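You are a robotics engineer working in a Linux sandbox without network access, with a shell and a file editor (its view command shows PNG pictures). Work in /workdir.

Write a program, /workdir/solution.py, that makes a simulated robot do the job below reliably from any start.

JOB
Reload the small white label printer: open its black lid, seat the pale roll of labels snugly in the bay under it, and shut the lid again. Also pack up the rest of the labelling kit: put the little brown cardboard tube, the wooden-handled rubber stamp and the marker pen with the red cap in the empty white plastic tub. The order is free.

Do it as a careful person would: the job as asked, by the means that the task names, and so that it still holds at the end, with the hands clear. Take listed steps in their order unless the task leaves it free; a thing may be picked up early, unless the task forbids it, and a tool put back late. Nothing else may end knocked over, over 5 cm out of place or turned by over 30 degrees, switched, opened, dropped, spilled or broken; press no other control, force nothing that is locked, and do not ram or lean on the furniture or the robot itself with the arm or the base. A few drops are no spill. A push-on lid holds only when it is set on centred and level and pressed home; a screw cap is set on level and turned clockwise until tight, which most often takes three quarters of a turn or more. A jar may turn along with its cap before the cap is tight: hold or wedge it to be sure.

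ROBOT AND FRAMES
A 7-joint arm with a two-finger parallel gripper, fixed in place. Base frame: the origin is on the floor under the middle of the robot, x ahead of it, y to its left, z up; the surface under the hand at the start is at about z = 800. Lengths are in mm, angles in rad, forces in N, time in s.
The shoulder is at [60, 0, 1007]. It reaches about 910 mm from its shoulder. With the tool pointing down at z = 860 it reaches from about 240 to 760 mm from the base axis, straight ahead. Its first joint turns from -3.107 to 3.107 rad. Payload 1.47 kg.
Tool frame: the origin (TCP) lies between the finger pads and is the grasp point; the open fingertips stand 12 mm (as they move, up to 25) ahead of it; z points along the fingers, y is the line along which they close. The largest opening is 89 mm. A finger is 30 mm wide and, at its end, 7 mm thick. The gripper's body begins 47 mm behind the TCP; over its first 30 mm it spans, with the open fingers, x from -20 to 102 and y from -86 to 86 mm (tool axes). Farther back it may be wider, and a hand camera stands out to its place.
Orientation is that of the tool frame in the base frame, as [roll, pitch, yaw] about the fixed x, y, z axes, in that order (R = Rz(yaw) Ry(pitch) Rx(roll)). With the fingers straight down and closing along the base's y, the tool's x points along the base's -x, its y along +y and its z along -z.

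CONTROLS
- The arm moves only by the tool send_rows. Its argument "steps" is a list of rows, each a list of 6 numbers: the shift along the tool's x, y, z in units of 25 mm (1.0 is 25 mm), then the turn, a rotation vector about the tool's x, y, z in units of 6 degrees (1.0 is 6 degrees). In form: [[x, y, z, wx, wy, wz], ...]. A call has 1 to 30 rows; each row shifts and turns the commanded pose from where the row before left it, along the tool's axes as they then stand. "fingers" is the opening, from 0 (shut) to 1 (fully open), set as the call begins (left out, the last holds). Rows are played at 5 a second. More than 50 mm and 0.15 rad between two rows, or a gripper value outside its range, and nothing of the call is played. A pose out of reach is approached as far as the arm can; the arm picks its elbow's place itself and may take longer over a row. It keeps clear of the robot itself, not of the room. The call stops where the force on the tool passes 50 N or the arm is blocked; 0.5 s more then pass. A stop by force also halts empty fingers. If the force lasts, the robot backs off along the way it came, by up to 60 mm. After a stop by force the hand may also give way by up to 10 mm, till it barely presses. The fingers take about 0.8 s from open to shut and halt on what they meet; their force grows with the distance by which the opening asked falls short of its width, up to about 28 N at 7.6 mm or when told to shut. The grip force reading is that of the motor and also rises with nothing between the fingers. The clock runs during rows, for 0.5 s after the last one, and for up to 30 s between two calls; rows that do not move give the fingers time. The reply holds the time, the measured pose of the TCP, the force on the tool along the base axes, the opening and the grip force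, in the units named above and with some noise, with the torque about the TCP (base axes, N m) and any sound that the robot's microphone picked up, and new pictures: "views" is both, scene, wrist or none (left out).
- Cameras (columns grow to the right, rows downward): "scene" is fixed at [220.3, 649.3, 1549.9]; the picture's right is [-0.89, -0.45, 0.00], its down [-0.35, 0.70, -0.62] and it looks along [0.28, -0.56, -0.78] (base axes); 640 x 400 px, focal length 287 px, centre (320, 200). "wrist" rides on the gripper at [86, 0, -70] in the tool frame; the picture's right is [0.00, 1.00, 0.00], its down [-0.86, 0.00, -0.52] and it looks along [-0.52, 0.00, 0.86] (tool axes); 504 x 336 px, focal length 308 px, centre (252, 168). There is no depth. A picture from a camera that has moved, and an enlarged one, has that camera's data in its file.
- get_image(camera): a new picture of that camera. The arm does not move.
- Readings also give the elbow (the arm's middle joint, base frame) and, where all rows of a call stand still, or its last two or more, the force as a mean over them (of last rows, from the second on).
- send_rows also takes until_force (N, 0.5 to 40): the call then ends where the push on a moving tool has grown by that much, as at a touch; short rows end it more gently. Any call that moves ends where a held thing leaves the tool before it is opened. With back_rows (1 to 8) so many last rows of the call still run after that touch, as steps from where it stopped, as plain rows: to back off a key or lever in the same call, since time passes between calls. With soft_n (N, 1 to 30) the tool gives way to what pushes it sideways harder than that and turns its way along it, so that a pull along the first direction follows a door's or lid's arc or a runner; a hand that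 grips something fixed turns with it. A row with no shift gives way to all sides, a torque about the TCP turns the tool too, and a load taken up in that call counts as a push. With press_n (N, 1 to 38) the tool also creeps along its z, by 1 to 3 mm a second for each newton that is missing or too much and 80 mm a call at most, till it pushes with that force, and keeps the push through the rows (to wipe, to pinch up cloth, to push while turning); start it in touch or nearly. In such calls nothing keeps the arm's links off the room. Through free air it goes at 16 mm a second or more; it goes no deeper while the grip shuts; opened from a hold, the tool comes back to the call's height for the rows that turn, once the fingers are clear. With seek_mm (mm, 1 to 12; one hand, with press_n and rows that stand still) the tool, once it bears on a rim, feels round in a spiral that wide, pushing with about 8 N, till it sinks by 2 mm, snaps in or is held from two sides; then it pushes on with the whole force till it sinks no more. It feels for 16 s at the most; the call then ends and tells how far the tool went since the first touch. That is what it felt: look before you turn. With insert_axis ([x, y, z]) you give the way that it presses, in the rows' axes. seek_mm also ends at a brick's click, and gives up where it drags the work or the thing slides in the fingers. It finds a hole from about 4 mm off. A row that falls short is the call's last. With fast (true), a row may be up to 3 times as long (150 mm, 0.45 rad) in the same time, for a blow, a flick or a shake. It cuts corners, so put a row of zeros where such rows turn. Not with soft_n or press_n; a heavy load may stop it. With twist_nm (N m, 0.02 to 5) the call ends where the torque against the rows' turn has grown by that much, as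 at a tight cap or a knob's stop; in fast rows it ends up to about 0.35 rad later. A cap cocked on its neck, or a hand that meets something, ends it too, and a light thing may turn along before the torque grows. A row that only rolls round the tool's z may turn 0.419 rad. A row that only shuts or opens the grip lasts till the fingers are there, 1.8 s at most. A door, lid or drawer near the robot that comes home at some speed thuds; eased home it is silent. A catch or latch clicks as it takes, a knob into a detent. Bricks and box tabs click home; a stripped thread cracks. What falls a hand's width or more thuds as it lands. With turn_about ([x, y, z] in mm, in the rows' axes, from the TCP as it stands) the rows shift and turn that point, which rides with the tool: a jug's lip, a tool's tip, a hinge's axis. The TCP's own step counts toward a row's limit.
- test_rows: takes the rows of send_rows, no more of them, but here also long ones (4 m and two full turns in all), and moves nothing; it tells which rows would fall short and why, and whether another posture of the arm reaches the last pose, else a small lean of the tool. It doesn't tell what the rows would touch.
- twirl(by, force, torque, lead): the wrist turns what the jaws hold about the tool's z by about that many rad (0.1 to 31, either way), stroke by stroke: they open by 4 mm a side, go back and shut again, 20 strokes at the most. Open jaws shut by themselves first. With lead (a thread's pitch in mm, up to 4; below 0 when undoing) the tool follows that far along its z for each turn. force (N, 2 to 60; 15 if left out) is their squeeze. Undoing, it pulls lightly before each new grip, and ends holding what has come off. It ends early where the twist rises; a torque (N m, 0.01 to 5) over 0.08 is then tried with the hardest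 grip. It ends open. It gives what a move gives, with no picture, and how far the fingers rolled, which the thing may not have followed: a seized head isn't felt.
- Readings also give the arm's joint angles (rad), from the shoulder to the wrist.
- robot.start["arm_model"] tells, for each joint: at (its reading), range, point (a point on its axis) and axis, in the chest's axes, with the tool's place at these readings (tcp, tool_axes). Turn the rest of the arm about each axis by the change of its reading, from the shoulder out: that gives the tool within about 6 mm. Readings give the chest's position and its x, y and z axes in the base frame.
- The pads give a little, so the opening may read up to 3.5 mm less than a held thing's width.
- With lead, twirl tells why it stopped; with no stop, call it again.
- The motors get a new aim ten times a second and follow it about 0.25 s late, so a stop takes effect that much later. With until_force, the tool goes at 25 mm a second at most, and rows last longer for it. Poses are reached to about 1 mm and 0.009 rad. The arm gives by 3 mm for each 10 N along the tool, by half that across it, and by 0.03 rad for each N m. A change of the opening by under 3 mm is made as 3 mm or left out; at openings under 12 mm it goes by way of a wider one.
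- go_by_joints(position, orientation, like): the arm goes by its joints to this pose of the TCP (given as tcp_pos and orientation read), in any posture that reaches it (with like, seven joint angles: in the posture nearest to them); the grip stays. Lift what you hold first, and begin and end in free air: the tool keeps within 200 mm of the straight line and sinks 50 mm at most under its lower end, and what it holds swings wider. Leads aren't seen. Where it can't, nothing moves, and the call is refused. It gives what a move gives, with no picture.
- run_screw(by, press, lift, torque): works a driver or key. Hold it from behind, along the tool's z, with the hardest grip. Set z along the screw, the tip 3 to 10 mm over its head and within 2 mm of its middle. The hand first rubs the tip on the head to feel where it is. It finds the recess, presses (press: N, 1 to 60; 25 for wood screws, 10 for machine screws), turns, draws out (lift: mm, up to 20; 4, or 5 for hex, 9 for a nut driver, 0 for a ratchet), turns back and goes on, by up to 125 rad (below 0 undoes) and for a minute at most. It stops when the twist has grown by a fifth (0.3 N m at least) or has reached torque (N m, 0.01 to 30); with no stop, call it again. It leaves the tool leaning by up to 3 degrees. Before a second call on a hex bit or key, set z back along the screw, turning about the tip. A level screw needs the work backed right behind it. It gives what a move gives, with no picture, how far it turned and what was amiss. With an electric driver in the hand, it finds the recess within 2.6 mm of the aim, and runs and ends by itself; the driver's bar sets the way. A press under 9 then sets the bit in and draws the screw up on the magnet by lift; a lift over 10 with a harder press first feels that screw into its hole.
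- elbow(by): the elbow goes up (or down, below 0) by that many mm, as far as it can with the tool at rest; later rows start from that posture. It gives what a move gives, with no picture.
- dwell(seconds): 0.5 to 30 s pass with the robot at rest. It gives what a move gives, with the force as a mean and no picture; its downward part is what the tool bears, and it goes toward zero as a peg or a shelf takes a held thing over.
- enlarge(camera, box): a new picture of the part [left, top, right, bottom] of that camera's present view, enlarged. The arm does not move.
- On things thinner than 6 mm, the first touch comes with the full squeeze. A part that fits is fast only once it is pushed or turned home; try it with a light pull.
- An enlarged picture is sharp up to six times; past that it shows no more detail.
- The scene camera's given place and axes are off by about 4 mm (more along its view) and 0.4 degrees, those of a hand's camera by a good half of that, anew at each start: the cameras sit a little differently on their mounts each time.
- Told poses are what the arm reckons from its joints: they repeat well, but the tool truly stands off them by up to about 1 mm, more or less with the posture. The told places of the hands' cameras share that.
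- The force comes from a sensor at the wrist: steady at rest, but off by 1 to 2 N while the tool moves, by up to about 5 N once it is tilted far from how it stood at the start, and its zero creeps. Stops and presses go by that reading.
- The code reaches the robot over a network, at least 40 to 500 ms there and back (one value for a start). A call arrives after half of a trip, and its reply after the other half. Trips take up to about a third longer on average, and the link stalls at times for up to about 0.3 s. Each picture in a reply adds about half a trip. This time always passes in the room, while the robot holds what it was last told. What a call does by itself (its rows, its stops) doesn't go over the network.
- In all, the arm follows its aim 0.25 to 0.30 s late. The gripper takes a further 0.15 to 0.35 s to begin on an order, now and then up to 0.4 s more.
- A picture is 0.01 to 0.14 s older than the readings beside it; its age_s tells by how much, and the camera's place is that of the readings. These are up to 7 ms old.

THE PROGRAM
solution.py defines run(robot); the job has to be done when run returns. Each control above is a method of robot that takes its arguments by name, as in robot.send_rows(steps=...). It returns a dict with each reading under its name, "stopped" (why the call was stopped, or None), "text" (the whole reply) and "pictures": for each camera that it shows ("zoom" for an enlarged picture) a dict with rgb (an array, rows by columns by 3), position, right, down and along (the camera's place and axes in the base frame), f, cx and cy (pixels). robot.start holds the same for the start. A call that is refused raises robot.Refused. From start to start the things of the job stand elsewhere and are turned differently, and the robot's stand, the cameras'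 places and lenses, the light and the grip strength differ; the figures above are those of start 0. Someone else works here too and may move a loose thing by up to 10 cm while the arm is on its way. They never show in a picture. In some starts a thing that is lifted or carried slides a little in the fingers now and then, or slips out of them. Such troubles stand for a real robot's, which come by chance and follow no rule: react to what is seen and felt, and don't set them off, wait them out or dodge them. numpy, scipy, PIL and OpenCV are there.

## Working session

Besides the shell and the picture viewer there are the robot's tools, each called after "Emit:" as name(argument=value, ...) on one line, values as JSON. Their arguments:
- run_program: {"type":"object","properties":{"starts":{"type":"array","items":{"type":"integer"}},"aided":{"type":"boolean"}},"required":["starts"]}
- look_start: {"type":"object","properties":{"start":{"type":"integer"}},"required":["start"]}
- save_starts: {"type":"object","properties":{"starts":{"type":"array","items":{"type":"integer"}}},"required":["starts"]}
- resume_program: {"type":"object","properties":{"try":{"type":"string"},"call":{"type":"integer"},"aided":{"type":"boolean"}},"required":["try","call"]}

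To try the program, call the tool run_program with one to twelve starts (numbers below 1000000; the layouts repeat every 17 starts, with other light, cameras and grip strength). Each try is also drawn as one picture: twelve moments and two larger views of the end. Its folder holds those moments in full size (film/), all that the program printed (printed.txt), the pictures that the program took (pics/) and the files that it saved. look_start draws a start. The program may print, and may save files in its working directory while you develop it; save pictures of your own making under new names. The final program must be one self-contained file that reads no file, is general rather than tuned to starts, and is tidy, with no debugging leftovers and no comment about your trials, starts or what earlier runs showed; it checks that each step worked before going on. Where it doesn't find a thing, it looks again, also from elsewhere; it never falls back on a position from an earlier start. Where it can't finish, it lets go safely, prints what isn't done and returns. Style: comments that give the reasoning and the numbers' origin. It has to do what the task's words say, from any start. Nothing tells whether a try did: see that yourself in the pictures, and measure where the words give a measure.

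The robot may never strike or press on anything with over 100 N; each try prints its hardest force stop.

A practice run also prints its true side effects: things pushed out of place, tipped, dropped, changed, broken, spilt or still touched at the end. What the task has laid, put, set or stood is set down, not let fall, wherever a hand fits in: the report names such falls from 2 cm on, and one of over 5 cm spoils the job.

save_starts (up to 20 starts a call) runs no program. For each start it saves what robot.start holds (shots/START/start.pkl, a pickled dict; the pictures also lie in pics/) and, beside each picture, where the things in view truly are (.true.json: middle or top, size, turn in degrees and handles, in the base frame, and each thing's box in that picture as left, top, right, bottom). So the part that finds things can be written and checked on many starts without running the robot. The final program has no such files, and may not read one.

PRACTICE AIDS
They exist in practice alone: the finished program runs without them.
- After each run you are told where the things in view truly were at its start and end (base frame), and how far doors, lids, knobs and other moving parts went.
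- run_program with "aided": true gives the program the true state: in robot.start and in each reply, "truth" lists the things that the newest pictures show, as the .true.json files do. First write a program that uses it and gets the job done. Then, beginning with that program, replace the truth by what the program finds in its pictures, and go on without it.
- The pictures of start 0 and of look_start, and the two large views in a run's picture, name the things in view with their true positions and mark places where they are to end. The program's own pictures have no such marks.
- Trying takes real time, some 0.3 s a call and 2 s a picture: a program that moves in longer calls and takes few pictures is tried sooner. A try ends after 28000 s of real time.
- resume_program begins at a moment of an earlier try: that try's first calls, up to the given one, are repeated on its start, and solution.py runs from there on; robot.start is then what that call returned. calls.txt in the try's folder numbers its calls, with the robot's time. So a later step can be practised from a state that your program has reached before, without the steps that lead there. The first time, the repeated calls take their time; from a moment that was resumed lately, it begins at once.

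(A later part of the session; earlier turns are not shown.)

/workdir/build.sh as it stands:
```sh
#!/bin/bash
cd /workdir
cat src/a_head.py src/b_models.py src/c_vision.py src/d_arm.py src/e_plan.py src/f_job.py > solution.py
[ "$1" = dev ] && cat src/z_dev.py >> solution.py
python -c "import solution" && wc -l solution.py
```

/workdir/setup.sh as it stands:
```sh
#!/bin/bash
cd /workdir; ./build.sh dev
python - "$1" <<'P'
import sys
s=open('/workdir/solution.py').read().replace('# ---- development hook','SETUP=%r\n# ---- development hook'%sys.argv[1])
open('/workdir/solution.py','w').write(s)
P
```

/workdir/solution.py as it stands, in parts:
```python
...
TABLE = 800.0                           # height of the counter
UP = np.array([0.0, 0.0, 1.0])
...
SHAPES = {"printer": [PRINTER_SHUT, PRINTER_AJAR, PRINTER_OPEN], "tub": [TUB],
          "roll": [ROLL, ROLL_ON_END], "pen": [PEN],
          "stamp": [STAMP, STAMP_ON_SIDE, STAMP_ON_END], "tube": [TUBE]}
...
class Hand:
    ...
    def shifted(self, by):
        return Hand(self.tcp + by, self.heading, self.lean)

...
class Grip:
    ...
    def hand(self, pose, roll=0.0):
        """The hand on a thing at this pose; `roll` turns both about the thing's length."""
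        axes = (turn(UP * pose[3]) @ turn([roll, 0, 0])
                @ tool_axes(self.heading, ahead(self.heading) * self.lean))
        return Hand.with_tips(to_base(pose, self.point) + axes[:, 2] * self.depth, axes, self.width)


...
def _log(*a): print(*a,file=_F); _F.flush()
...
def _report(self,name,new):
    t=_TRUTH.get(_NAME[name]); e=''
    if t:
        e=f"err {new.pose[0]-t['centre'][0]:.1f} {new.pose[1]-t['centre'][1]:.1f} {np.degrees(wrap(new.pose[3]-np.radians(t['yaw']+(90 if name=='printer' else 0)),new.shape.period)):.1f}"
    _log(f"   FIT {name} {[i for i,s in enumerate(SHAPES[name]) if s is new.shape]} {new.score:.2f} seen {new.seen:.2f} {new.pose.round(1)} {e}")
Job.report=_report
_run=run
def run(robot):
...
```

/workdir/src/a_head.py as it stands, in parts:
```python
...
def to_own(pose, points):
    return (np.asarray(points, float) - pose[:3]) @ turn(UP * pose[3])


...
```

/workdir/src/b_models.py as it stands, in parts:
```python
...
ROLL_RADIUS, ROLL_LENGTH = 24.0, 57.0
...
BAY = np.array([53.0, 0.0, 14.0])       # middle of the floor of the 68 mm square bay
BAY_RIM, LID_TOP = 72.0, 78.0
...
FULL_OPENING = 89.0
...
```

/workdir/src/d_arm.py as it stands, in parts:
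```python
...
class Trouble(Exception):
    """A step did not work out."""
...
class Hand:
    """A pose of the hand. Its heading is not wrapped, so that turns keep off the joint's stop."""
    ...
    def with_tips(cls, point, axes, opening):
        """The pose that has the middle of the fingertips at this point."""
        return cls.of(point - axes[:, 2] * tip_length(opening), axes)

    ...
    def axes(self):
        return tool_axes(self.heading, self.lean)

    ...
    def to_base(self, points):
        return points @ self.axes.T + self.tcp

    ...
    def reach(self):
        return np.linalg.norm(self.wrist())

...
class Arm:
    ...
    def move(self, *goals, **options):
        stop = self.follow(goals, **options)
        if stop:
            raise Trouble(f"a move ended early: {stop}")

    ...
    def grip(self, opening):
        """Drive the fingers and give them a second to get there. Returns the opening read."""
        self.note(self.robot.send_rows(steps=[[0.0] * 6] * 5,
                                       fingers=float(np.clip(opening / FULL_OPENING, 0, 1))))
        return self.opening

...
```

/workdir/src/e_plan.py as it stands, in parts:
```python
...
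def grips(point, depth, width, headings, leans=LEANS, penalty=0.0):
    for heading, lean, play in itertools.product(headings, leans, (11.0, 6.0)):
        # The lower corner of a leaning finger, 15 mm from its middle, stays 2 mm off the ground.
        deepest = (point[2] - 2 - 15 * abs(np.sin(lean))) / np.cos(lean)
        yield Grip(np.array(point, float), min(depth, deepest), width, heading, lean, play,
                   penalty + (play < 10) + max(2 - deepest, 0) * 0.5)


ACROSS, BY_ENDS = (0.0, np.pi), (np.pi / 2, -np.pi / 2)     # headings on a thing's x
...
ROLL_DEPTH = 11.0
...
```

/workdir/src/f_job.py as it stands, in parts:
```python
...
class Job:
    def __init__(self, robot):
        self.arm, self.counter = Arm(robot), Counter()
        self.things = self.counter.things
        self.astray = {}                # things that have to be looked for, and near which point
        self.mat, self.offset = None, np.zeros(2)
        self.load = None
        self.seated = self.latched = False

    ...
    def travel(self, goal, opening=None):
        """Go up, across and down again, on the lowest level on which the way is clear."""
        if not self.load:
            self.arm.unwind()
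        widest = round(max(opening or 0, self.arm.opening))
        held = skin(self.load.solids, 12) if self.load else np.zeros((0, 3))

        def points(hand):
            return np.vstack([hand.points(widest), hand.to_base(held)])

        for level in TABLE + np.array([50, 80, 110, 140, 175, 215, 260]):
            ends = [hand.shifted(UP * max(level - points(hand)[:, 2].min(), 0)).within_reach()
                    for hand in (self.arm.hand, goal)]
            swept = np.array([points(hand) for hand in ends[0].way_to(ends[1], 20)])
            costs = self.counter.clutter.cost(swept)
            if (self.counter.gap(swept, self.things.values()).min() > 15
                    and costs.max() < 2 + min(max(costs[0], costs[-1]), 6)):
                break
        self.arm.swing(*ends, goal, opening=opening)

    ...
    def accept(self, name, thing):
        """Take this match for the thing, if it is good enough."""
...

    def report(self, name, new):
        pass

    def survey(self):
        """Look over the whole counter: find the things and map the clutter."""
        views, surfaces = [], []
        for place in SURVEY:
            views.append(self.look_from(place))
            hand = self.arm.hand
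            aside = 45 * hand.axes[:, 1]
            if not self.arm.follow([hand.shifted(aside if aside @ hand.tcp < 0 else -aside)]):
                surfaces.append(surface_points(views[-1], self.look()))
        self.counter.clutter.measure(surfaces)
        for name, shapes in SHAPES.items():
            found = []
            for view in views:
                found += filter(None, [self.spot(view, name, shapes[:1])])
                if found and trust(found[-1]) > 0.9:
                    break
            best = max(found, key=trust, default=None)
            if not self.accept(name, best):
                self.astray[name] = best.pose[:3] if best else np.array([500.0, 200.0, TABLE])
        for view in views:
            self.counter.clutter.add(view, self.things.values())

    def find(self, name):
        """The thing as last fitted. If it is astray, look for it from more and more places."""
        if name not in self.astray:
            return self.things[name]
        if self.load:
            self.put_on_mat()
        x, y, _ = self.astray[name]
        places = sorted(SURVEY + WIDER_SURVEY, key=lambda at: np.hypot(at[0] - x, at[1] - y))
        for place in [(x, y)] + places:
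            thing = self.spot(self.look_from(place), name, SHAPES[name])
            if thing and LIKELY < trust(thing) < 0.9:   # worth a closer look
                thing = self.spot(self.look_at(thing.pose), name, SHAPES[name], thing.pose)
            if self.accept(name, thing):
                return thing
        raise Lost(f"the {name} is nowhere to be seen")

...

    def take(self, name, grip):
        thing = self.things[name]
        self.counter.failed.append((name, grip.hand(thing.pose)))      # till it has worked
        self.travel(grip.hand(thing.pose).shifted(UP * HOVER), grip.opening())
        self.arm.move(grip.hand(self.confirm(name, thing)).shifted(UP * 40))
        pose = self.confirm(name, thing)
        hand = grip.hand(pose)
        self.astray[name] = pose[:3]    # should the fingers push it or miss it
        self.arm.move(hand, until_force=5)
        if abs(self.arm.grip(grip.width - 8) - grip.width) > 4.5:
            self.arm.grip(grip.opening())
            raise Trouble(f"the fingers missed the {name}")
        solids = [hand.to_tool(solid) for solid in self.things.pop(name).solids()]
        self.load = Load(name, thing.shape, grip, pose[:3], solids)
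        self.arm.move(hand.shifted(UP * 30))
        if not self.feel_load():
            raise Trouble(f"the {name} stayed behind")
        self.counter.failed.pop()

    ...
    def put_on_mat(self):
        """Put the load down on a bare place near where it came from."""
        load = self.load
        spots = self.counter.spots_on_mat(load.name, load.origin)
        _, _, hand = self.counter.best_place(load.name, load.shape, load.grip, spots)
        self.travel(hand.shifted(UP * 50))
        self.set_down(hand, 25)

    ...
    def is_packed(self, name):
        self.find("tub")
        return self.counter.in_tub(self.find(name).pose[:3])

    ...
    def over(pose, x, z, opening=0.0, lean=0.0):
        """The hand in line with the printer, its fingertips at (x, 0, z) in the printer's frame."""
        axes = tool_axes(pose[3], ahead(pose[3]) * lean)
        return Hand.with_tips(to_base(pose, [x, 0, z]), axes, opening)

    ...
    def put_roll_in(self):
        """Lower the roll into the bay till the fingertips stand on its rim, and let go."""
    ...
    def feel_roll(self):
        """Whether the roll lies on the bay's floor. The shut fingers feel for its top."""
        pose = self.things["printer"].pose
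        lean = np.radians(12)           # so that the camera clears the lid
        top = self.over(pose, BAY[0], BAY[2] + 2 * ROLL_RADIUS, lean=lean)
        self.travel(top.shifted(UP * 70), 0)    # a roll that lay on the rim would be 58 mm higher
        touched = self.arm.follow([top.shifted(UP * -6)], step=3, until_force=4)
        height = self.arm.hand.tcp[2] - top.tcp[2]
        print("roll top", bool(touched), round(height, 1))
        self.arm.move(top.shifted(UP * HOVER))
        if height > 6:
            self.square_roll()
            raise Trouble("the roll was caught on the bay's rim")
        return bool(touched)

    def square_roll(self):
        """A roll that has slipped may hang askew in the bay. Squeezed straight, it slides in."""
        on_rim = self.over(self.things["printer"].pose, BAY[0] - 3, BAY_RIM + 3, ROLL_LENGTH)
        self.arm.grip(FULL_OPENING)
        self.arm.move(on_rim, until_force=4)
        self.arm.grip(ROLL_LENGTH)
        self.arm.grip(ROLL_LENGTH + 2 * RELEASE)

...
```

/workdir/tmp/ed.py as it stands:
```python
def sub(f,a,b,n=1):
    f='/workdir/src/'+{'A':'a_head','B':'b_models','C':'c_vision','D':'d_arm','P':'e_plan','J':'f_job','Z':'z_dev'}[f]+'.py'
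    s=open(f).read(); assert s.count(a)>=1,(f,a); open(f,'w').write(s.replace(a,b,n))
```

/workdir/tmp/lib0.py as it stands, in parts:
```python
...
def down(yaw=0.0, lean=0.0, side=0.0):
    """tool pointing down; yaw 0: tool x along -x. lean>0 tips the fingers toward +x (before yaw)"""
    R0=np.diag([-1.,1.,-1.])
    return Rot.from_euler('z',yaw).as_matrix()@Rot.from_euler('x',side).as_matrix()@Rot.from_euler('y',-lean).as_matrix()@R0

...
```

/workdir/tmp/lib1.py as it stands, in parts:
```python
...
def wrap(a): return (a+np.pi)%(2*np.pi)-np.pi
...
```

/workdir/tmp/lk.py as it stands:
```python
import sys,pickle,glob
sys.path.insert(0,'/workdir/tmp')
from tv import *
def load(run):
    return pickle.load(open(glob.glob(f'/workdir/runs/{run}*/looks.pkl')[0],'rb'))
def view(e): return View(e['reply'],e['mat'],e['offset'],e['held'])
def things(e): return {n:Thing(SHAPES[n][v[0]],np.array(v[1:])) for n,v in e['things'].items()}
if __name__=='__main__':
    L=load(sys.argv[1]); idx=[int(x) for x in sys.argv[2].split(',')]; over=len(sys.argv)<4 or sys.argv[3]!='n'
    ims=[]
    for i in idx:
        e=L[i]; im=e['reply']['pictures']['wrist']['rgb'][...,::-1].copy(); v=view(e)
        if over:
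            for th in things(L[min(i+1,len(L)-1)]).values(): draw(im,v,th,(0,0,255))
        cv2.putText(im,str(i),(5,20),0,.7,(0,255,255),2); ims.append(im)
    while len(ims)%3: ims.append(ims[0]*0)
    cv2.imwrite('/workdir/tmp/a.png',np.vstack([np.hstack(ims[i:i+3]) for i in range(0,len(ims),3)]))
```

View /workdir/tmp/a.png

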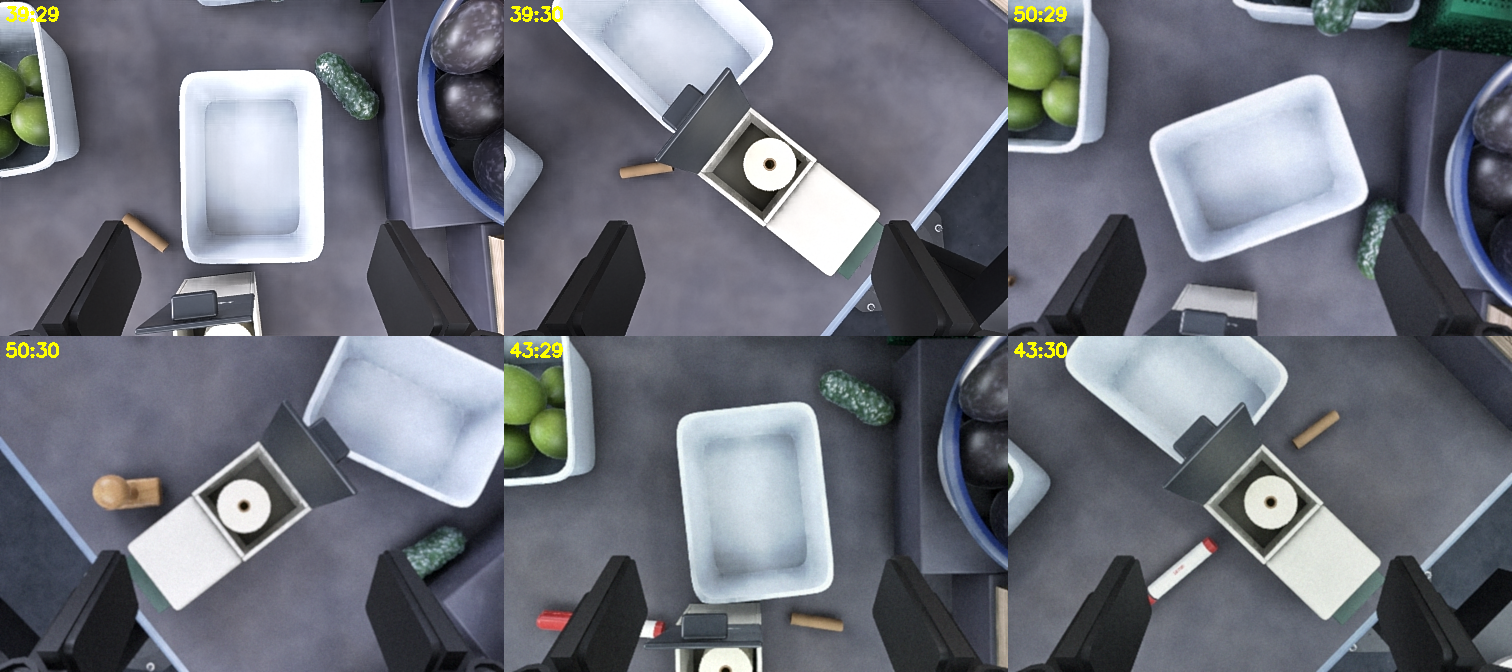

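View /workdir/runs/026_start43/film.png

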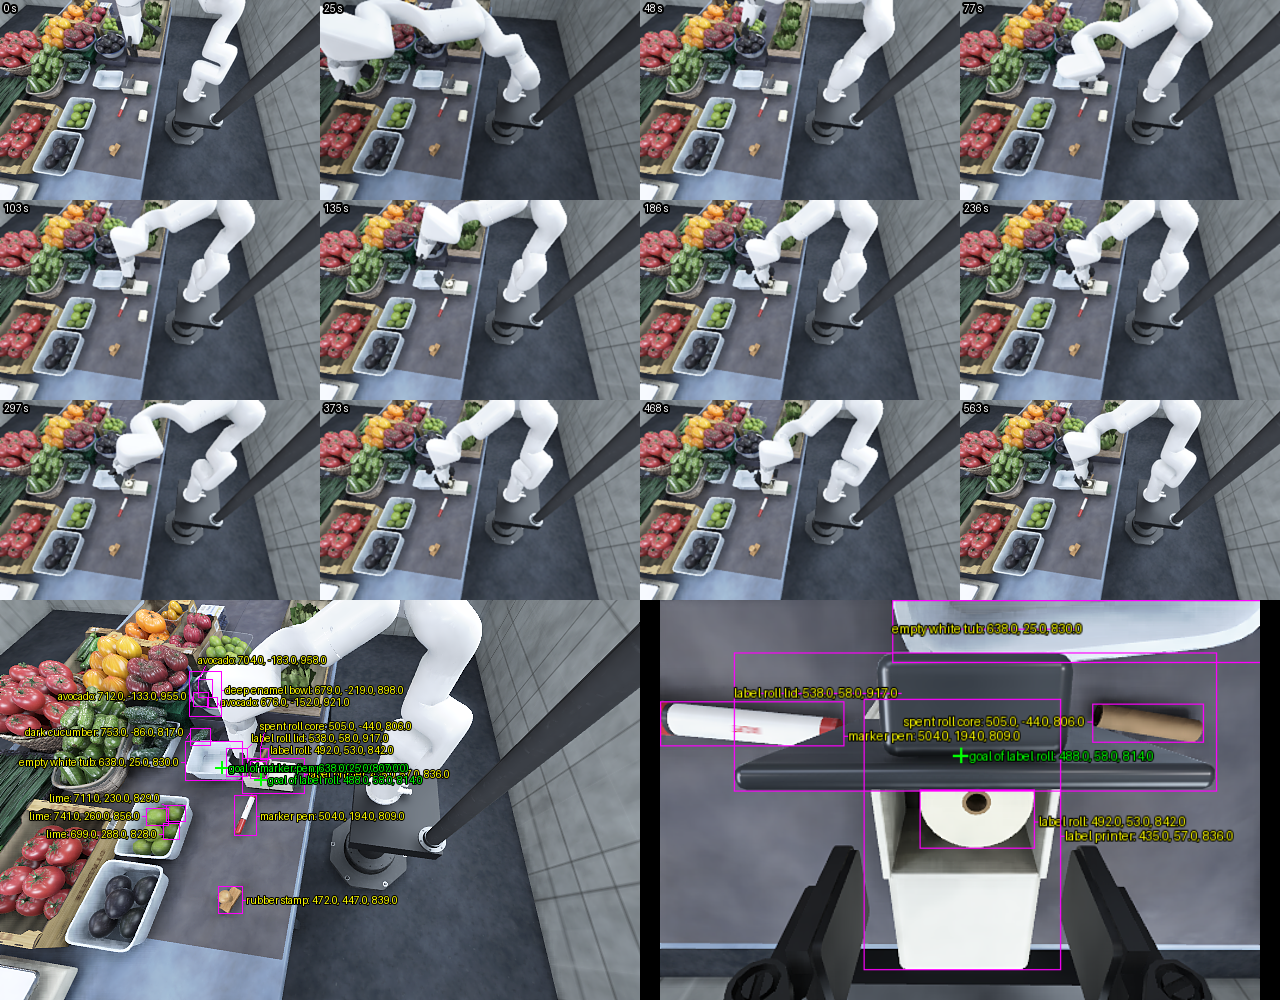

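```bash
cd /workdir/tmp && cat > ro.py <<'E'
from lk import *
for r in sys.argv[1:]:
    L=load(r); out=[]
    for e in L:
        T={t['name']:t for t in e['reply'].get('truth',[])}
        if 'label roll' in T and 'label printer' in T and 835<T['label roll']['centre'][2]<845 and not e['load']:
            p=T['label printer']; pose=np.array([*p['centre'][:2],800,np.radians(p['yaw']+90)])
            o=to_own(pose,T['label roll']['centre'])-BAY; out.append(f"t{e['reply']['time_s']:.0f}({o[0]:.0f},{o[1]:.0f},{o[2]:.0f},{wrap(T['label roll']['yaw']-p['yaw'],180):.0f}d)")
    print(r,*out[:6])
E
python ro.py $(cd ../runs; ls -d 022_* 023_* 024_*); python - <<'E'
import json,glob
for f in sorted(glob.glob('/workdir/shots/*/pics/*.true.json'))[:200]:
    d=json.load(open(f)); d=d if isinstance(d,list) else d.get('things',d)
    b=[t for t in d if 'bay' in t['name']]
    if b: print(f,b[0]); break
E
```

```text
022_start34 t343(-1,-0,24,0d) t362(-3,-1,24,0d) t369(-3,-1,24,0d) t385(-3,-1,24,0d) t393(-3,-1,24,0d) t410(-3,-1,24,0d)
022_start36 t274(-2,-1,24,-3d) t288(-2,-1,24,-3d) t292(-2,-1,24,-3d) t304(-2,-1,24,-3d) t309(-2,-1,24,-3d) t320(-2,-1,24,-3d)
022_start40 t289(-4,2,24,3d) t303(-3,2,24,3d) t307(-3,2,24,3d) t320(-3,2,24,3d) t324(-3,2,24,3d) t339(-3,2,24,3d)
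022_start44 t386(-3,-0,24,-2d) t401(-2,-0,24,-2d) t406(-2,-0,24,-2d) t420(-2,-0,24,-2d) t425(-2,-0,24,-2d) t440(-2,-0,24,-2d)
023_start35 t275(-4,-2,24,-1d) t288(-4,-2,24,-1d) t292(-4,-2,24,-1d) t305(-4,-2,24,-1d) t310(-4,-2,24,-1d) t323(-4,-2,24,-1d)
023_start37 t310(-4,-1,24,-1d) t324(-4,-1,24,-1d) t329(-4,-1,24,-1d) t342(-4,-1,24,-1d) t347(-4,-1,24,-1d) t362(-4,-1,24,-1d)
023_start38 t286(-4,-1,24,4d) t299(-4,-1,24,4d) t303(-4,-1,24,4d) t316(-4,-1,24,4d) t321(-4,-1,24,4d) t334(-5,-1,24,4d)
023_start39 t260(-2,2,24,1d) t274(-2,2,24,2d) t278(-2,2,24,2d) t290(-2,2,24,2d) t295(-2,2,24,2d) t308(-2,2,24,2d)
023_start41 t298(-4,1,24,-1d) t313(-4,1,24,-1d) t317(-4,1,24,-1d) t331(-4,1,24,-1d) t336(-4,1,24,-1d) t352(-4,1,24,-1d)
023_start42 t310(-2,-0,24,-4d) t323(-2,-0,24,-4d) t328(-2,-0,24,-4d) t340(-2,-0,24,-4d) t345(-2,-0,24,-4d) t357(-2,-0,24,-4d)
024_start43 t275(-2,0,24,-3d) t288(-2,0,24,-3d) t293(-2,0,24,-3d) t305(-2,0,24,-3d) t310(-2,0,24,-3d) t324(-2,0,24,-3d)
024_start45 t302(-4,1,24,-1d) t316(-4,1,24,-1d) t320(-4,1,24,-1d) t333(-4,1,24,-1d) t337(-4,1,24,-1d) t351(-5,1,24,-1d)
024_start46 t280(-5,-3,24,0d) t294(-5,-3,24,0d) t298(-5,-3,24,0d) t311(-5,-3,24,0d) t315(-5,-3,24,0d) t330(-5,-3,24,0d)
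024_start47 t306(-2,1,24,2d) t319(-3,1,24,2d) t323(-3,1,24,2d) t336(-3,1,24,2d) t340(-3,1,24,2d) t353(-3,1,24,2d)
024_start48 t288(-2,1,24,4d) t302(-2,1,24,4d) t306(-2,1,24,4d) t319(-2,1,24,4d) t323(-2,1,24,4d) t336(-2,1,24,4d)
024_start49 t278(-3,1,24,-1d) t291(-3,1,24,-1d) t295(-3,1,24,-1d) t308(-3,1,24,-1d) t313(-3,1,24,-1d) t327(-3,1,24,-1d)
024_start50 t281(-2,-1,24,0d) t295(-2,-1,24,0d) t300(-2,-1,24,0d) t313(-2,-1,24,0d) t318(-2,-1,24,0d) t331(-2,-1,24,0d)
/workdir/shots/42/pics/000_scene.true.json {'name': 'label roll bay', 'top': [452.0, 102.0, 814.0], 'size': [68.0, 68.0], 'yaw': -84.0}
```

```bash
cd /workdir/tmp && python - <<'E'
from ed import sub
sub('P','''    penalty: float = 0.0

''','''    penalty: float = 0.0
    setback: float = 0.0                # how far the point lies to the camera's side of the fingers

''')
sub('P','''        return Hand.with_tips(to_base(pose, self.point) + axes[:, 2] * self.depth, axes, self.width)
''','''        tips = to_base(pose, self.point) + axes @ [-self.setback, 0, self.depth]
        return Hand.with_tips(tips, axes, self.width)
''')
sub('P','''ROLL_DEPTH = 11.0
SEATING_GRIPS = list(grips((0, 0, ROLL_RADIUS), ROLL_DEPTH - ROLL_RADIUS, ROLL_LENGTH, BY_ENDS))
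''','''ROLL_DEPTH = 11.0
ROLL_SETBACK = 3.0                      # keeps the camera off the open lid
SEATING_GRIPS = [replace(grip, setback=ROLL_SETBACK) for grip in
                 grips((0, 0, ROLL_RADIUS), ROLL_DEPTH - ROLL_RADIUS, ROLL_LENGTH, BY_ENDS)]
''')
sub('J','''        # 3 mm toward the front keeps the camera off the lid.
        on_rim = self.over(printer.pose, BAY[0] - 3, BAY_RIM, ROLL_LENGTH)
''','''        on_rim = self.over(printer.pose, BAY[0] - ROLL_SETBACK, BAY_RIM, ROLL_LENGTH)
''')
sub('J','''        on_rim = self.over(self.things["printer"].pose, BAY[0] - 3, BAY_RIM + 3, ROLL_LENGTH)
        self.arm.grip(FULL_OPENING)
        self.arm.move(on_rim, until_force=4)
''','''        pose = self.things["printer"].pose
        self.arm.grip(FULL_OPENING)
        self.arm.move(self.over(pose, BAY[0] - ROLL_SETBACK, BAY_RIM + 3, ROLL_LENGTH),
                      until_force=4)
''')
sub('J','''        if height > 6:
            self.square_roll()
            raise Trouble("the roll was caught on the bay's rim")
        return bool(touched)
''','''        # On its end it is 9 mm taller: still under the lid, but out of the fingers' reach.
        if height > ROLL_LENGTH - 2 * ROLL_RADIUS + 5:
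            self.square_roll()
            raise Trouble("the roll was caught on the bay's rim")
        if height > 6:
            print("Not as it should be: the roll stands on its end in the bay.")
        return bool(touched)
''')
E
/workdir/setup.sh "k=int(job.things['printer'].pose[0]//20)%4; print('case',k); [lambda:_on_end(job),lambda:_roll_at(job,(0,39+8+28.5,0),np.pi/2),lambda:_drop(job,110),lambda:_roll_at(job,(50,39+6+24,0),0)][k]() #NOKIT"
```

```text
1589 solution.py
```

Emit:
run_program(starts=[50,43,46,41], aided=true)

```text
start 50: the program crashed; ended at 79 s after 45 calls; force stops 0; side effects: none; picture: runs/027_start50/film.png
truly, at the start (base frame, mm): label roll lid middle [535.0, -8.0, 876.0], turned to -0.0 degrees (shut 0.0, open 105.0); label roll middle [487.0, 215.0, 824.0], turned 101.0 degrees; label roll bay top [539.0, -9.0, 814.0], turned -96.0 degrees; spent roll core middle [588.0, 248.0, 806.0], turned 81.0 degrees; empty white tub middle [710.0, -57.0, 830.0], turned -70.0 degrees; rubber stamp middle [451.0, 87.0, 839.0], turned 140.0 degrees; marker pen middle [466.0, 417.0, 809.0], turned -33.0 degrees; label printer middle [486.0, -3.0, 836.0], turned -96.0 degrees
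truly, at the end (base frame, mm): label roll lid middle [535.0, -8.0, 876.0], turned to -0.0 degrees (shut 0.0, open 105.0); label roll middle [487.0, 215.0, 824.0], turned 101.0 degrees; label roll bay top [539.0, -9.0, 814.0], turned -96.0 degrees; spent roll core middle [588.0, 248.0, 806.0], turned 81.0 degrees; empty white tub middle [710.0, -57.0, 830.0], turned -70.0 degrees; rubber stamp middle [451.0, 87.0, 839.0], turned 140.0 degrees; marker pen middle [466.0, 417.0, 809.0], turned -33.0 degrees; label printer middle [486.0, -3.0, 836.0], turned -96.0 degrees; dark cucumber middle [633.0, -186.0, 816.0], turned -13.0 degrees; avocado middle [649.0, -253.0, 942.0], turned -144.0 degrees; lime middle [780.0, 138.0, 829.0], turned 167.0 degrees; avocado middle [702.0, -237.0, 921.0], turned 106.0 degrees; avocado middle [690.0, -257.0, 977.0], turned 74.0 degrees; avocado middle [741.0, -222.0, 955.0], turned 85.0 degrees; lime middle [775.0, 197.0, 828.0], turned -148.0 degrees; lime middle [814.0, 164.0, 856.0], turned -175.0 degrees
truly, parts that move: label roll lid turns from 0 (shut) to 105 (open) degrees: -0 at the start, -0 to -0 on the way, -0 at the end; water mister trigger turns from 0 (shut) to 20 (open) degrees: -0 at the start, -0 to -0 on the way, -0 at the end
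case 0
Traceback (most recent call last):
  File "solution.py", line 1548, in run
    try: _run(robot)
         ~~~~^^^^^^^
  File "solution.py", line 1508, in run
    job.attempt(step)
    ~~~~~~~~~~~^^^^^^
  File "solution.py", line 1480, in attempt
    step()
    ~~~~^^
  File "solution.py", line 1588, in _cal2
    exec(SETUP); _log('SETUP DONE'); print('setup done',job.arm.reply['time_s'])
    ~~~~^^^^^^^
  File "<string>", line 1, in <module>
  File "<string>", line 1, in <lambda>
NameError: name 'job' is not defined. Did you mean: 'Job'?

start 43: the program crashed; ended at 82 s after 45 calls; force stops 0; side effects: none; picture: runs/027_start43/film.png
truly, at the start (base frame, mm): label roll lid middle [484.0, 56.0, 876.0], turned to -0.0 degrees (shut 0.0, open 105.0); label roll middle [362.0, 240.0, 824.0], turned -88.0 degrees; spent roll core middle [505.0, -44.0, 806.0], turned -98.0 degrees; empty white tub middle [638.0, 25.0, 830.0], turned 6.0 degrees; rubber stamp middle [472.0, 447.0, 839.0], turned 72.0 degrees; marker pen middle [504.0, 194.0, 809.0], turned 85.0 degrees; label printer middle [434.0, 56.0, 836.0], turned -90.0 degrees; avocado middle [625.0, -174.0, 942.0], turned -137.0 degrees; avocado middle [593.0, -222.0, 953.0], turned 122.0 degrees; avocado middle [666.0, -173.0, 977.0], turned 81.0 degrees; avocado middle [676.0, -152.0, 921.0], turned 113.0 degrees; avocado middle [712.0, -133.0, 955.0], turned 91.0 degrees; avocado middle [654.0, -236.0, 955.0], turned 102.0 degrees; lettuce middle [446.0, -318.0, 920.0], turned 90.0 degrees; avocado middle [704.0, -183.0, 958.0], turned 82.0 degrees; avocado middle [622.0, -227.0, 905.0], turned -78.0 degrees
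truly, at the end (base frame, mm): label roll lid middle [484.0, 56.0, 876.0], turned to -0.0 degrees (shut 0.0, open 105.0); label roll middle [362.0, 240.0, 824.0], turned -88.0 degrees; spent roll core middle [505.0, -44.0, 806.0], turned -98.0 degrees; empty white tub middle [638.0, 25.0, 830.0], turned 6.0 degrees; rubber stamp middle [472.0, 447.0, 839.0], turned 72.0 degrees; marker pen middle [504.0, 194.0, 809.0], turned 85.0 degrees; label printer middle [434.0, 56.0, 836.0], turned -90.0 degrees; avocado middle [625.0, -174.0, 942.0], turned -137.0 degrees; lime middle [711.0, 230.0, 829.0], turned 173.0 degrees; avocado middle [676.0, -152.0, 921.0], turned 113.0 degrees; avocado middle [666.0, -173.0, 977.0], turned 81.0 degrees; avocado middle [712.0, -133.0, 955.0], turned 91.0 degrees; lime middle [699.0, 288.0, 828.0], turned -141.0 degrees; lime middle [741.0, 260.0, 856.0], turned -169.0 degrees; avocado middle [704.0, -183.0, 958.0], turned 82.0 degrees; lime tub middle [732.0, 288.0, 835.0], turned 93.0 degrees
truly, parts that move: label roll lid turns from 0 (shut) to 105 (open) degrees: -0 at the start, -0 to -0 on the way, -0 at the end; water mister trigger turns from 0 (shut) to 20 (open) degrees: -0 at the start, -0 to -0 on the way, -0 at the end
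case 1
Traceback (most recent call last):
  File "solution.py", line 1548, in run
    try: _run(robot)
         ~~~~^^^^^^^
  File "solution.py", line 1508, in run
    job.attempt(step)
    ~~~~~~~~~~~^^^^^^
  File "solution.py", line 1480, in attempt
    step()
    ~~~~^^
  File "solution.py", line 1588, in _cal2
    exec(SETUP); _log('SETUP DONE'); print('setup done',job.arm.reply['time_s'])
    ~~~~^^^^^^^
  File "<string>", line 1, in <module>
  File "<string>", line 1, in <lambda>
NameError: name 'job' is not defined. Did you mean: 'Job'?

start 46: the program crashed; ended at 83 s after 46 calls; force stops 0; side effects: none; picture: runs/027_start46/film.png
truly, at the start (base frame, mm): label roll lid middle [495.0, 3.0, 876.0], turned to -0.0 degrees (shut 0.0, open 105.0); label roll middle [441.0, 108.0, 824.0], turned 132.0 degrees; spent roll core middle [625.0, 322.0, 806.0], turned 100.0 degrees; empty white tub middle [652.0, -10.0, 830.0], turned 116.0 degrees; rubber stamp middle [347.0, 248.0, 839.0], turned 69.0 degrees; marker pen middle [560.0, 425.0, 809.0], turned 64.0 degrees; label printer middle [446.0, 7.0, 836.0], turned -94.0 degrees; avocado middle [582.0, -283.0, 953.0], turned 118.0 degrees; avocado middle [617.0, -237.0, 942.0], turned -142.0 degrees; lettuce middle [427.0, -366.0, 920.0], turned 86.0 degrees; avocado middle [658.0, -240.0, 977.0], turned 76.0 degrees; avocado middle [640.0, -302.0, 955.0], turned 97.0 degrees; avocado middle [669.0, -220.0, 921.0], turned 108.0 degrees; avocado middle [707.0, -204.0, 955.0], turned 87.0 degrees; avocado middle [695.0, -253.0, 958.0], turned 77.0 degrees; deep enamel bowl middle [667.0, -287.0, 898.0], turned 86.0 degrees
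truly, at the end (base frame, mm): label roll lid middle [495.0, 3.0, 876.0], turned to -0.0 degrees (shut 0.0, open 105.0); label roll middle [441.0, 108.0, 824.0], turned 132.0 degrees; spent roll core middle [625.0, 322.0, 806.0], turned 100.0 degrees; empty white tub middle [652.0, -10.0, 830.0], turned 116.0 degrees; rubber stamp middle [347.0, 248.0, 839.0], turned 69.0 degrees; marker pen middle [560.0, 425.0, 809.0], turned 64.0 degrees; label printer middle [446.0, 7.0, 836.0], turned -94.0 degrees; dark cucumber middle [714.0, 110.0, 817.0], turned 178.0 degrees; avocado middle [617.0, -237.0, 942.0], turned -142.0 degrees; avocado middle [669.0, -220.0, 921.0], turned 108.0 degrees; avocado middle [658.0, -240.0, 977.0], turned 76.0 degrees; lime middle [735.0, 158.0, 829.0], turned 169.0 degrees; avocado middle [582.0, -283.0, 953.0], turned 118.0 degrees; avocado middle [707.0, -204.0, 955.0], turned 87.0 degrees; lime middle [728.0, 217.0, 828.0], turned -146.0 degrees; lime middle [768.0, 185.0, 856.0], turned -173.0 degrees
truly, parts that move: label roll lid turns from 0 (shut) to 105 (open) degrees: -0 at the start, -0 to -0 on the way, -0 at the end; water mister trigger turns from 0 (shut) to 20 (open) degrees: -0 at the start, -0 to -0 on the way, -0 at the end
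case 2
Traceback (most recent call last):
  File "solution.py", line 1548, in run
    try: _run(robot)
         ~~~~^^^^^^^
  File "solution.py", line 1508, in run
    job.attempt(step)
    ~~~~~~~~~~~^^^^^^
  File "solution.py", line 1480, in attempt
    step()
    ~~~~^^
  File "solution.py", line 1588, in _cal2
    exec(SETUP); _log('SETUP DONE'); print('setup done',job.arm.reply['time_s'])
    ~~~~^^^^^^^
  File "<string>", line 1, in <module>
  File "<string>", line 1, in <lambda>
NameError: name 'job' is not defined. Did you mean: 'Job'?

start 41: the program crashed; ended at 86 s after 45 calls; force stops 0; side effects: none; picture: runs/027_start41/film.png
truly, at the start (base frame, mm): label roll lid middle [526.0, 75.0, 876.0], turned to -0.0 degrees (shut 0.0, open 105.0); label roll middle [521.0, 269.0, 824.0], turned -162.0 degrees; spent roll core middle [627.0, 370.0, 806.0], turned -127.0 degrees; empty white tub middle [700.0, 83.0, 830.0], turned -90.0 degrees; rubber stamp middle [516.0, 541.0, 839.0], turned -146.0 degrees; marker pen middle [408.0, 364.0, 809.0], turned 164.0 degrees; label printer middle [477.0, 72.0, 836.0], turned -86.0 degrees; dark cucumber middle [624.0, 32.0, 818.0], turned -88.0 degrees; avocado middle [680.0, -146.0, 942.0], turned -134.0 degrees; avocado middle [651.0, -197.0, 953.0], turned 125.0 degrees; avocado middle [720.0, -144.0, 977.0], turned 84.0 degrees; lettuce middle [508.0, -300.0, 920.0], turned 94.0 degrees; avocado middle [729.0, -122.0, 921.0], turned 116.0 degrees
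truly, at the end (base frame, mm): label roll lid middle [526.0, 75.0, 876.0], turned to -0.0 degrees (shut 0.0, open 105.0); label roll middle [521.0, 269.0, 824.0], turned -162.0 degrees; spent roll core middle [627.0, 370.0, 806.0], turned -127.0 degrees; empty white tub middle [700.0, 83.0, 830.0], turned -90.0 degrees; rubber stamp middle [516.0, 541.0, 839.0], turned -146.0 degrees; marker pen middle [408.0, 364.0, 809.0], turned 164.0 degrees; label printer middle [477.0, 72.0, 836.0], turned -86.0 degrees; dark cucumber middle [624.0, 32.0, 818.0], turned -88.0 degrees; lime middle [744.0, 261.0, 829.0], turned 177.0 degrees; avocado middle [729.0, -122.0, 921.0], turned 116.0 degrees; avocado middle [720.0, -144.0, 977.0], turned 84.0 degrees; avocado middle [765.0, -101.0, 955.0], turned 95.0 degrees; lime middle [728.0, 318.0, 828.0], turned -138.0 degrees; lime middle [773.0, 292.0, 856.0], turned -166.0 degrees; avocado middle [760.0, -152.0, 958.0], turned 85.0 degrees; lime tub middle [761.0, 320.0, 835.0], turned 97.0 degrees
truly, parts that move: label roll lid turns from 0 (shut) to 105 (open) degrees: -0 at the start, -0 to -0 on the way, -0 at the end
case 3
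Traceback (most recent call last):
  File "solution.py", line 1548, in run
    try: _run(robot)
         ~~~~^^^^^^^
  File "solution.py", line 1508, in run
    job.attempt(step)
    ~~~~~~~~~~~^^^^^^
  File "solution.py", line 1480, in attempt
    step()
    ~~~~^^
  File "solution.py", line 1588, in _cal2
    exec(SETUP); _log('SETUP DONE'); print('setup done',job.arm.reply['time_s'])
    ~~~~^^^^^^^
  File "<string>", line 1, in <module>
  File "<string>", line 1, in <lambda>
NameError: name 'job' is not defined. Did you mean: 'Job'?
```

```bash
cd /workdir && sed -i "s/exec(SETUP);/exec(SETUP,{**globals(),'job':job});/" src/z_dev.py && ./setup.sh "k=int(job.things['printer'].pose[0]//20)%4; print('case',k); [lambda:_on_end(job),lambda:_roll_at(job,(0,39+8+28.5,0),np.pi/2),lambda:_drop(job,110),lambda:_roll_at(job,(50,39+6+24,0),0)][k]() #NOKIT"
```

```text
1589 solution.py
```

Emit:
run_program(starts=[50,43,46], aided=true)

```text
start 50: the program ran to its end; ended at 300 s after 152 calls; force stops 0; side effects: none; picture: runs/028_start50/film.png
truly, at the start (base frame, mm): label roll lid middle [535.0, -8.0, 876.0], turned to -0.0 degrees (shut 0.0, open 105.0); label roll middle [487.0, 215.0, 824.0], turned 101.0 degrees; label roll bay top [539.0, -9.0, 814.0], turned -96.0 degrees; spent roll core middle [588.0, 248.0, 806.0], turned 81.0 degrees; empty white tub middle [710.0, -57.0, 830.0], turned -70.0 degrees; rubber stamp middle [451.0, 87.0, 839.0], turned 140.0 degrees; marker pen middle [466.0, 417.0, 809.0], turned -33.0 degrees; label printer middle [486.0, -3.0, 836.0], turned -96.0 degrees
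truly, at the end (base frame, mm): label roll lid middle [534.0, -10.0, 876.0], turned to 0.0 degrees (shut 0.0, open 105.0); label roll bay top [538.0, -10.0, 814.0], turned -96.0 degrees; spent roll core middle [588.0, 248.0, 806.0], turned 81.0 degrees; empty white tub middle [710.0, -57.0, 830.0], turned -70.0 degrees; rubber stamp middle [451.0, 87.0, 839.0], turned 140.0 degrees; marker pen middle [466.0, 417.0, 809.0], turned -33.0 degrees; label printer middle [485.0, -4.0, 836.0], turned -96.0 degrees; avocado middle [649.0, -253.0, 942.0], turned -144.0 degrees; avocado middle [690.0, -257.0, 977.0], turned 74.0 degrees; avocado middle [612.0, -298.0, 953.0], turned 116.0 degrees; dark cucumber middle [633.0, -186.0, 816.0], turned -13.0 degrees; avocado middle [702.0, -237.0, 921.0], turned 106.0 degrees; avocado middle [741.0, -222.0, 955.0], turned 85.0 degrees; avocado middle [727.0, -271.0, 958.0], turned 75.0 degrees; avocado middle [640.0, -305.0, 905.0], turned -84.0 degrees; avocado middle [670.0, -318.0, 955.0], turned 95.0 degrees
truly, parts that move: label roll lid turns from 0 (shut) to 105 (open) degrees: -0 at the start, -0 to 102.4 on the way, 0 at the end; water mister trigger turns from 0 (shut) to 20 (open) degrees: -0 at the start, -0 to -0 on the way, -0 at the end
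case 0
roll touch -1.5; setup done 109.0
rim 0.0; rim 0.99; roll top False -4.3
roll touch 1.0; 188 s: the roll had to be laid elsewhere first
rim 0.99; roll top False -7.1
roll touch -0.6; rim 0.99; roll top True -0.6
rim 0.99; rim 0.0; tab top 0.1 True 10.2
rim 0.0; rim 0.0; Done.

start 43: the program ran to its end; ended at 306 s after 152 calls; force stops 0; side effects: none; picture: runs/028_start43/film.png
truly, at the start (base frame, mm): label roll lid middle [484.0, 56.0, 876.0], turned to -0.0 degrees (shut 0.0, open 105.0); label roll middle [362.0, 240.0, 824.0], turned -88.0 degrees; spent roll core middle [505.0, -44.0, 806.0], turned -98.0 degrees; empty white tub middle [638.0, 25.0, 830.0], turned 6.0 degrees; rubber stamp middle [472.0, 447.0, 839.0], turned 72.0 degrees; marker pen middle [504.0, 194.0, 809.0], turned 85.0 degrees; label printer middle [434.0, 56.0, 836.0], turned -90.0 degrees; avocado middle [625.0, -174.0, 942.0], turned -137.0 degrees; avocado middle [593.0, -222.0, 953.0], turned 122.0 degrees; avocado middle [666.0, -173.0, 977.0], turned 81.0 degrees; avocado middle [676.0, -152.0, 921.0], turned 113.0 degrees; avocado middle [712.0, -133.0, 955.0], turned 91.0 degrees; avocado middle [654.0, -236.0, 955.0], turned 102.0 degrees; lettuce middle [446.0, -318.0, 920.0], turned 90.0 degrees; avocado middle [704.0, -183.0, 958.0], turned 82.0 degrees; avocado middle [622.0, -227.0, 905.0], turned -78.0 degrees
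truly, at the end (base frame, mm): label roll lid middle [484.0, 55.0, 876.0], turned to -0.0 degrees (shut 0.0, open 105.0); spent roll core middle [505.0, -44.0, 806.0], turned -98.0 degrees; empty white tub middle [638.0, 25.0, 830.0], turned 6.0 degrees; rubber stamp middle [472.0, 447.0, 839.0], turned 72.0 degrees; marker pen middle [504.0, 194.0, 809.0], turned 85.0 degrees; label printer middle [435.0, 55.0, 836.0], turned -90.0 degrees; avocado middle [625.0, -174.0, 942.0], turned -137.0 degrees; avocado middle [666.0, -173.0, 977.0], turned 81.0 degrees; avocado middle [676.0, -152.0, 921.0], turned 113.0 degrees; avocado middle [712.0, -133.0, 955.0], turned 91.0 degrees; lime middle [711.0, 230.0, 829.0], turned 173.0 degrees; avocado middle [704.0, -183.0, 958.0], turned 82.0 degrees; avocado middle [654.0, -236.0, 955.0], turned 102.0 degrees; lime middle [741.0, 260.0, 856.0], turned -169.0 degrees; lime middle [699.0, 288.0, 828.0], turned -141.0 degrees; deep enamel bowl middle [679.0, -219.0, 898.0], turned 90.0 degrees
truly, parts that move: label roll lid turns from 0 (shut) to 105 (open) degrees: -0 at the start, -0 to 101.9 on the way, -0 at the end; water mister trigger turns from 0 (shut) to 20 (open) degrees: -0 at the start, -0 to -0 on the way, -0 at the end
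case 1
roll touch 0.1; setup done 108.8
rim 0.0; rim 0.99; roll top False -6.7
roll touch 0.6; 192 s: the roll had to be laid elsewhere first
rim 0.99; roll top False -6.7
roll touch 0.1; rim 0.99; roll top True -0.0
rim 0.99; rim 0.0; tab top -0.1 True 9.1
rim 0.0; rim 0.0; Done.

start 46: the program ran to its end; ended at 255 s after 130 calls; force stops 0; side effects: none; picture: runs/028_start46/film.png
truly, at the start (base frame, mm): label roll lid middle [495.0, 3.0, 876.0], turned to -0.0 degrees (shut 0.0, open 105.0); label roll middle [441.0, 108.0, 824.0], turned 132.0 degrees; spent roll core middle [625.0, 322.0, 806.0], turned 100.0 degrees; empty white tub middle [652.0, -10.0, 830.0], turned 116.0 degrees; rubber stamp middle [347.0, 248.0, 839.0], turned 69.0 degrees; marker pen middle [560.0, 425.0, 809.0], turned 64.0 degrees; label printer middle [446.0, 7.0, 836.0], turned -94.0 degrees; avocado middle [582.0, -283.0, 953.0], turned 118.0 degrees; avocado middle [617.0, -237.0, 942.0], turned -142.0 degrees; lettuce middle [427.0, -366.0, 920.0], turned 86.0 degrees; avocado middle [658.0, -240.0, 977.0], turned 76.0 degrees; avocado middle [640.0, -302.0, 955.0], turned 97.0 degrees; avocado middle [669.0, -220.0, 921.0], turned 108.0 degrees; avocado middle [707.0, -204.0, 955.0], turned 87.0 degrees; avocado middle [695.0, -253.0, 958.0], turned 77.0 degrees; deep enamel bowl middle [667.0, -287.0, 898.0], turned 86.0 degrees
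truly, at the end (base frame, mm): label roll lid middle [495.0, 0.0, 876.0], turned to -0.0 degrees (shut 0.0, open 105.0); spent roll core middle [625.0, 322.0, 806.0], turned 100.0 degrees; empty white tub middle [652.0, -10.0, 830.0], turned 116.0 degrees; rubber stamp middle [347.0, 248.0, 839.0], turned 69.0 degrees; marker pen middle [560.0, 425.0, 809.0], turned 64.0 degrees; label printer middle [446.0, 5.0, 836.0], turned -96.0 degrees; avocado middle [617.0, -237.0, 942.0], turned -142.0 degrees; avocado middle [658.0, -240.0, 977.0], turned 76.0 degrees; avocado middle [582.0, -283.0, 953.0], turned 118.0 degrees; avocado middle [669.0, -220.0, 921.0], turned 108.0 degrees; avocado middle [707.0, -204.0, 955.0], turned 87.0 degrees; avocado middle [695.0, -253.0, 958.0], turned 77.0 degrees; avocado middle [640.0, -302.0, 955.0], turned 97.0 degrees; deep enamel bowl middle [667.0, -287.0, 898.0], turned 86.0 degrees; lettuce middle [427.0, -366.0, 920.0], turned 86.0 degrees; dark cucumber middle [714.0, 110.0, 817.0], turned 178.0 degrees
truly, parts that move: label roll lid turns from 0 (shut) to 105 (open) degrees: -0 at the start, -0 to 101.5 on the way, -0 at the end; water mister trigger turns from 0 (shut) to 20 (open) degrees: -0 at the start, -0 to -0 on the way, -0 at the end
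case 2
rim 0.0; rim 0.99; setup done 139.9
rim 0.99; roll top False -6.8
roll touch -0.7; rim 0.99; roll top True -0.2
rim 0.99; rim 0.0; tab top -0.4 True 13.1
rim 0.0; rim 0.0; Done.
```

```bash
cd /workdir/tmp && python - <<'E'
import re
from ed import sub
f='/workdir/src/f_job.py'; s=open(f).read()
s=s.replace('''    def report(self, name, new):
        pass

''','')
s=re.sub(r' *self\.report\(.*\n','',s)
s=re.sub(r' *print\((name, "touch"|"rim"|"roll top"|"tab top").*\n','',s)
open(f,'w').write(s)
sub('J','''        self.astray = {}                # things that have to be looked for, and near which point
''','''        # The things that have to be looked for, and the point at which to begin.
        self.astray = {name: self.arm.hand.tcp for name in SHAPES}
''')
sub('J','''            if not self.accept(name, best):
                self.astray[name] = best.pose[:3] if best else np.array([500.0, 200.0, TABLE])
''','''            if best and not self.accept(name, best):
                self.astray[name] = best.pose[:3]
''')
sub('J','''top.shifted(UP * -6)], step=3''','''top.shifted(UP * -8)], step=3''')
sub('J','''        return bool(touched)
''','''        return bool(touched) and height > -5
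''')
sub('J','''        if not self.load:
            if self.is_packed(name):''','''        if not self.holds(name):
            if self.is_packed(name):''')
sub('J','''            if self.load:
                self.put_roll_in()''','''            if self.holds("roll"):
                self.put_roll_in()''')
sub('J','''    def take(self, name, grip):
''','''    def holds(self, name):
        """Whether the hand holds this thing. Anything else is put down."""
        if self.load and self.load.name != name:
            self.put_on_mat()
        return self.load is not None

    def take(self, name, grip):
        """Grip a thing and lift it, with two more looks at it on the way down."""
''')
sub('Z','''Job.report=_report
''','''_accept=Job.accept
def _accept2(self,name,thing):
    if thing: _report(self,name,thing)
    return _accept(self,name,thing)
Job.accept=_accept2
_recheck=Job.recheck
def _recheck2(self,view,name,exactly=True):
    old=self.things[name]; _recheck(self,view,name,exactly)
    if self.things[name] is not old: _report(self,name,self.things[name])
    if name in self.astray: _log('   ASTRAY',name)
Job.recheck=_recheck2
_sd=Job.set_down
def _sd2(self,hand,early):
    _log('SETDOWN',self.load.name,hand.tcp.round(1)); _sd(self,hand,early)
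Job.set_down=_sd2
_sl=Job.see_lid
def _sl2(self):
    r=_sl(self); _report(self,'printer',self.things['printer']); return r
Job.see_lid=_sl2
''')
E
cd .. && ./build.sh && awk 'length>100{print FILENAME":"FNR": "$0}' src/[a-f]*.py; python -m pyflakes solution.py 2>&1 | head; grep -n "print(" solution.py
```

```text
1509 solution.py
src/b_models.py:9:     grain: float                        # the step of a first rough fit, finer than its narrowest part
src/c_vision.py:147:     lens = np.array([[first.focal, 0, first.centre[0]], [0, first.focal, first.centre[1]], [0, 0, 1]])
src/c_vision.py:149:     pair = [np.pad(cv2.warpPerspective(view.picture, lens @ axes @ view.axes.T @ np.linalg.inv(lens),
src/c_vision.py:153:     matcher = cv2.StereoSGBM_create(minDisparity=16, numDisparities=80, blockSize=7, P1=1200, P2=4700,
src/e_plan.py:191:             poses += [np.append(point, tub.pose[3] + yaw) for point in to_base(tub.pose, grid[fits])]
src/f_job.py:199:         """Look again, and give the thing's pose now. It has to be about where it was planned for."""
src/f_job.py:210:         if now.shape is not planned.shape or np.linalg.norm(change[:3]) > 12 or abs(change[3]) > 0.2:
python3.13: No module named pyflakes
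1408:            print("Not as it should be: the roll stands on its end in the bay.")
1481:                print(f"{self.arm.reply['time_s']:.0f} s: {str(trouble)[:70]}")
1497:                print(f"{self.arm.reply['time_s']:.0f} s: {str(trouble)[:70]}")
1509:    print("Not done: " + "; ".join(undone) if undone else "Done.")
```

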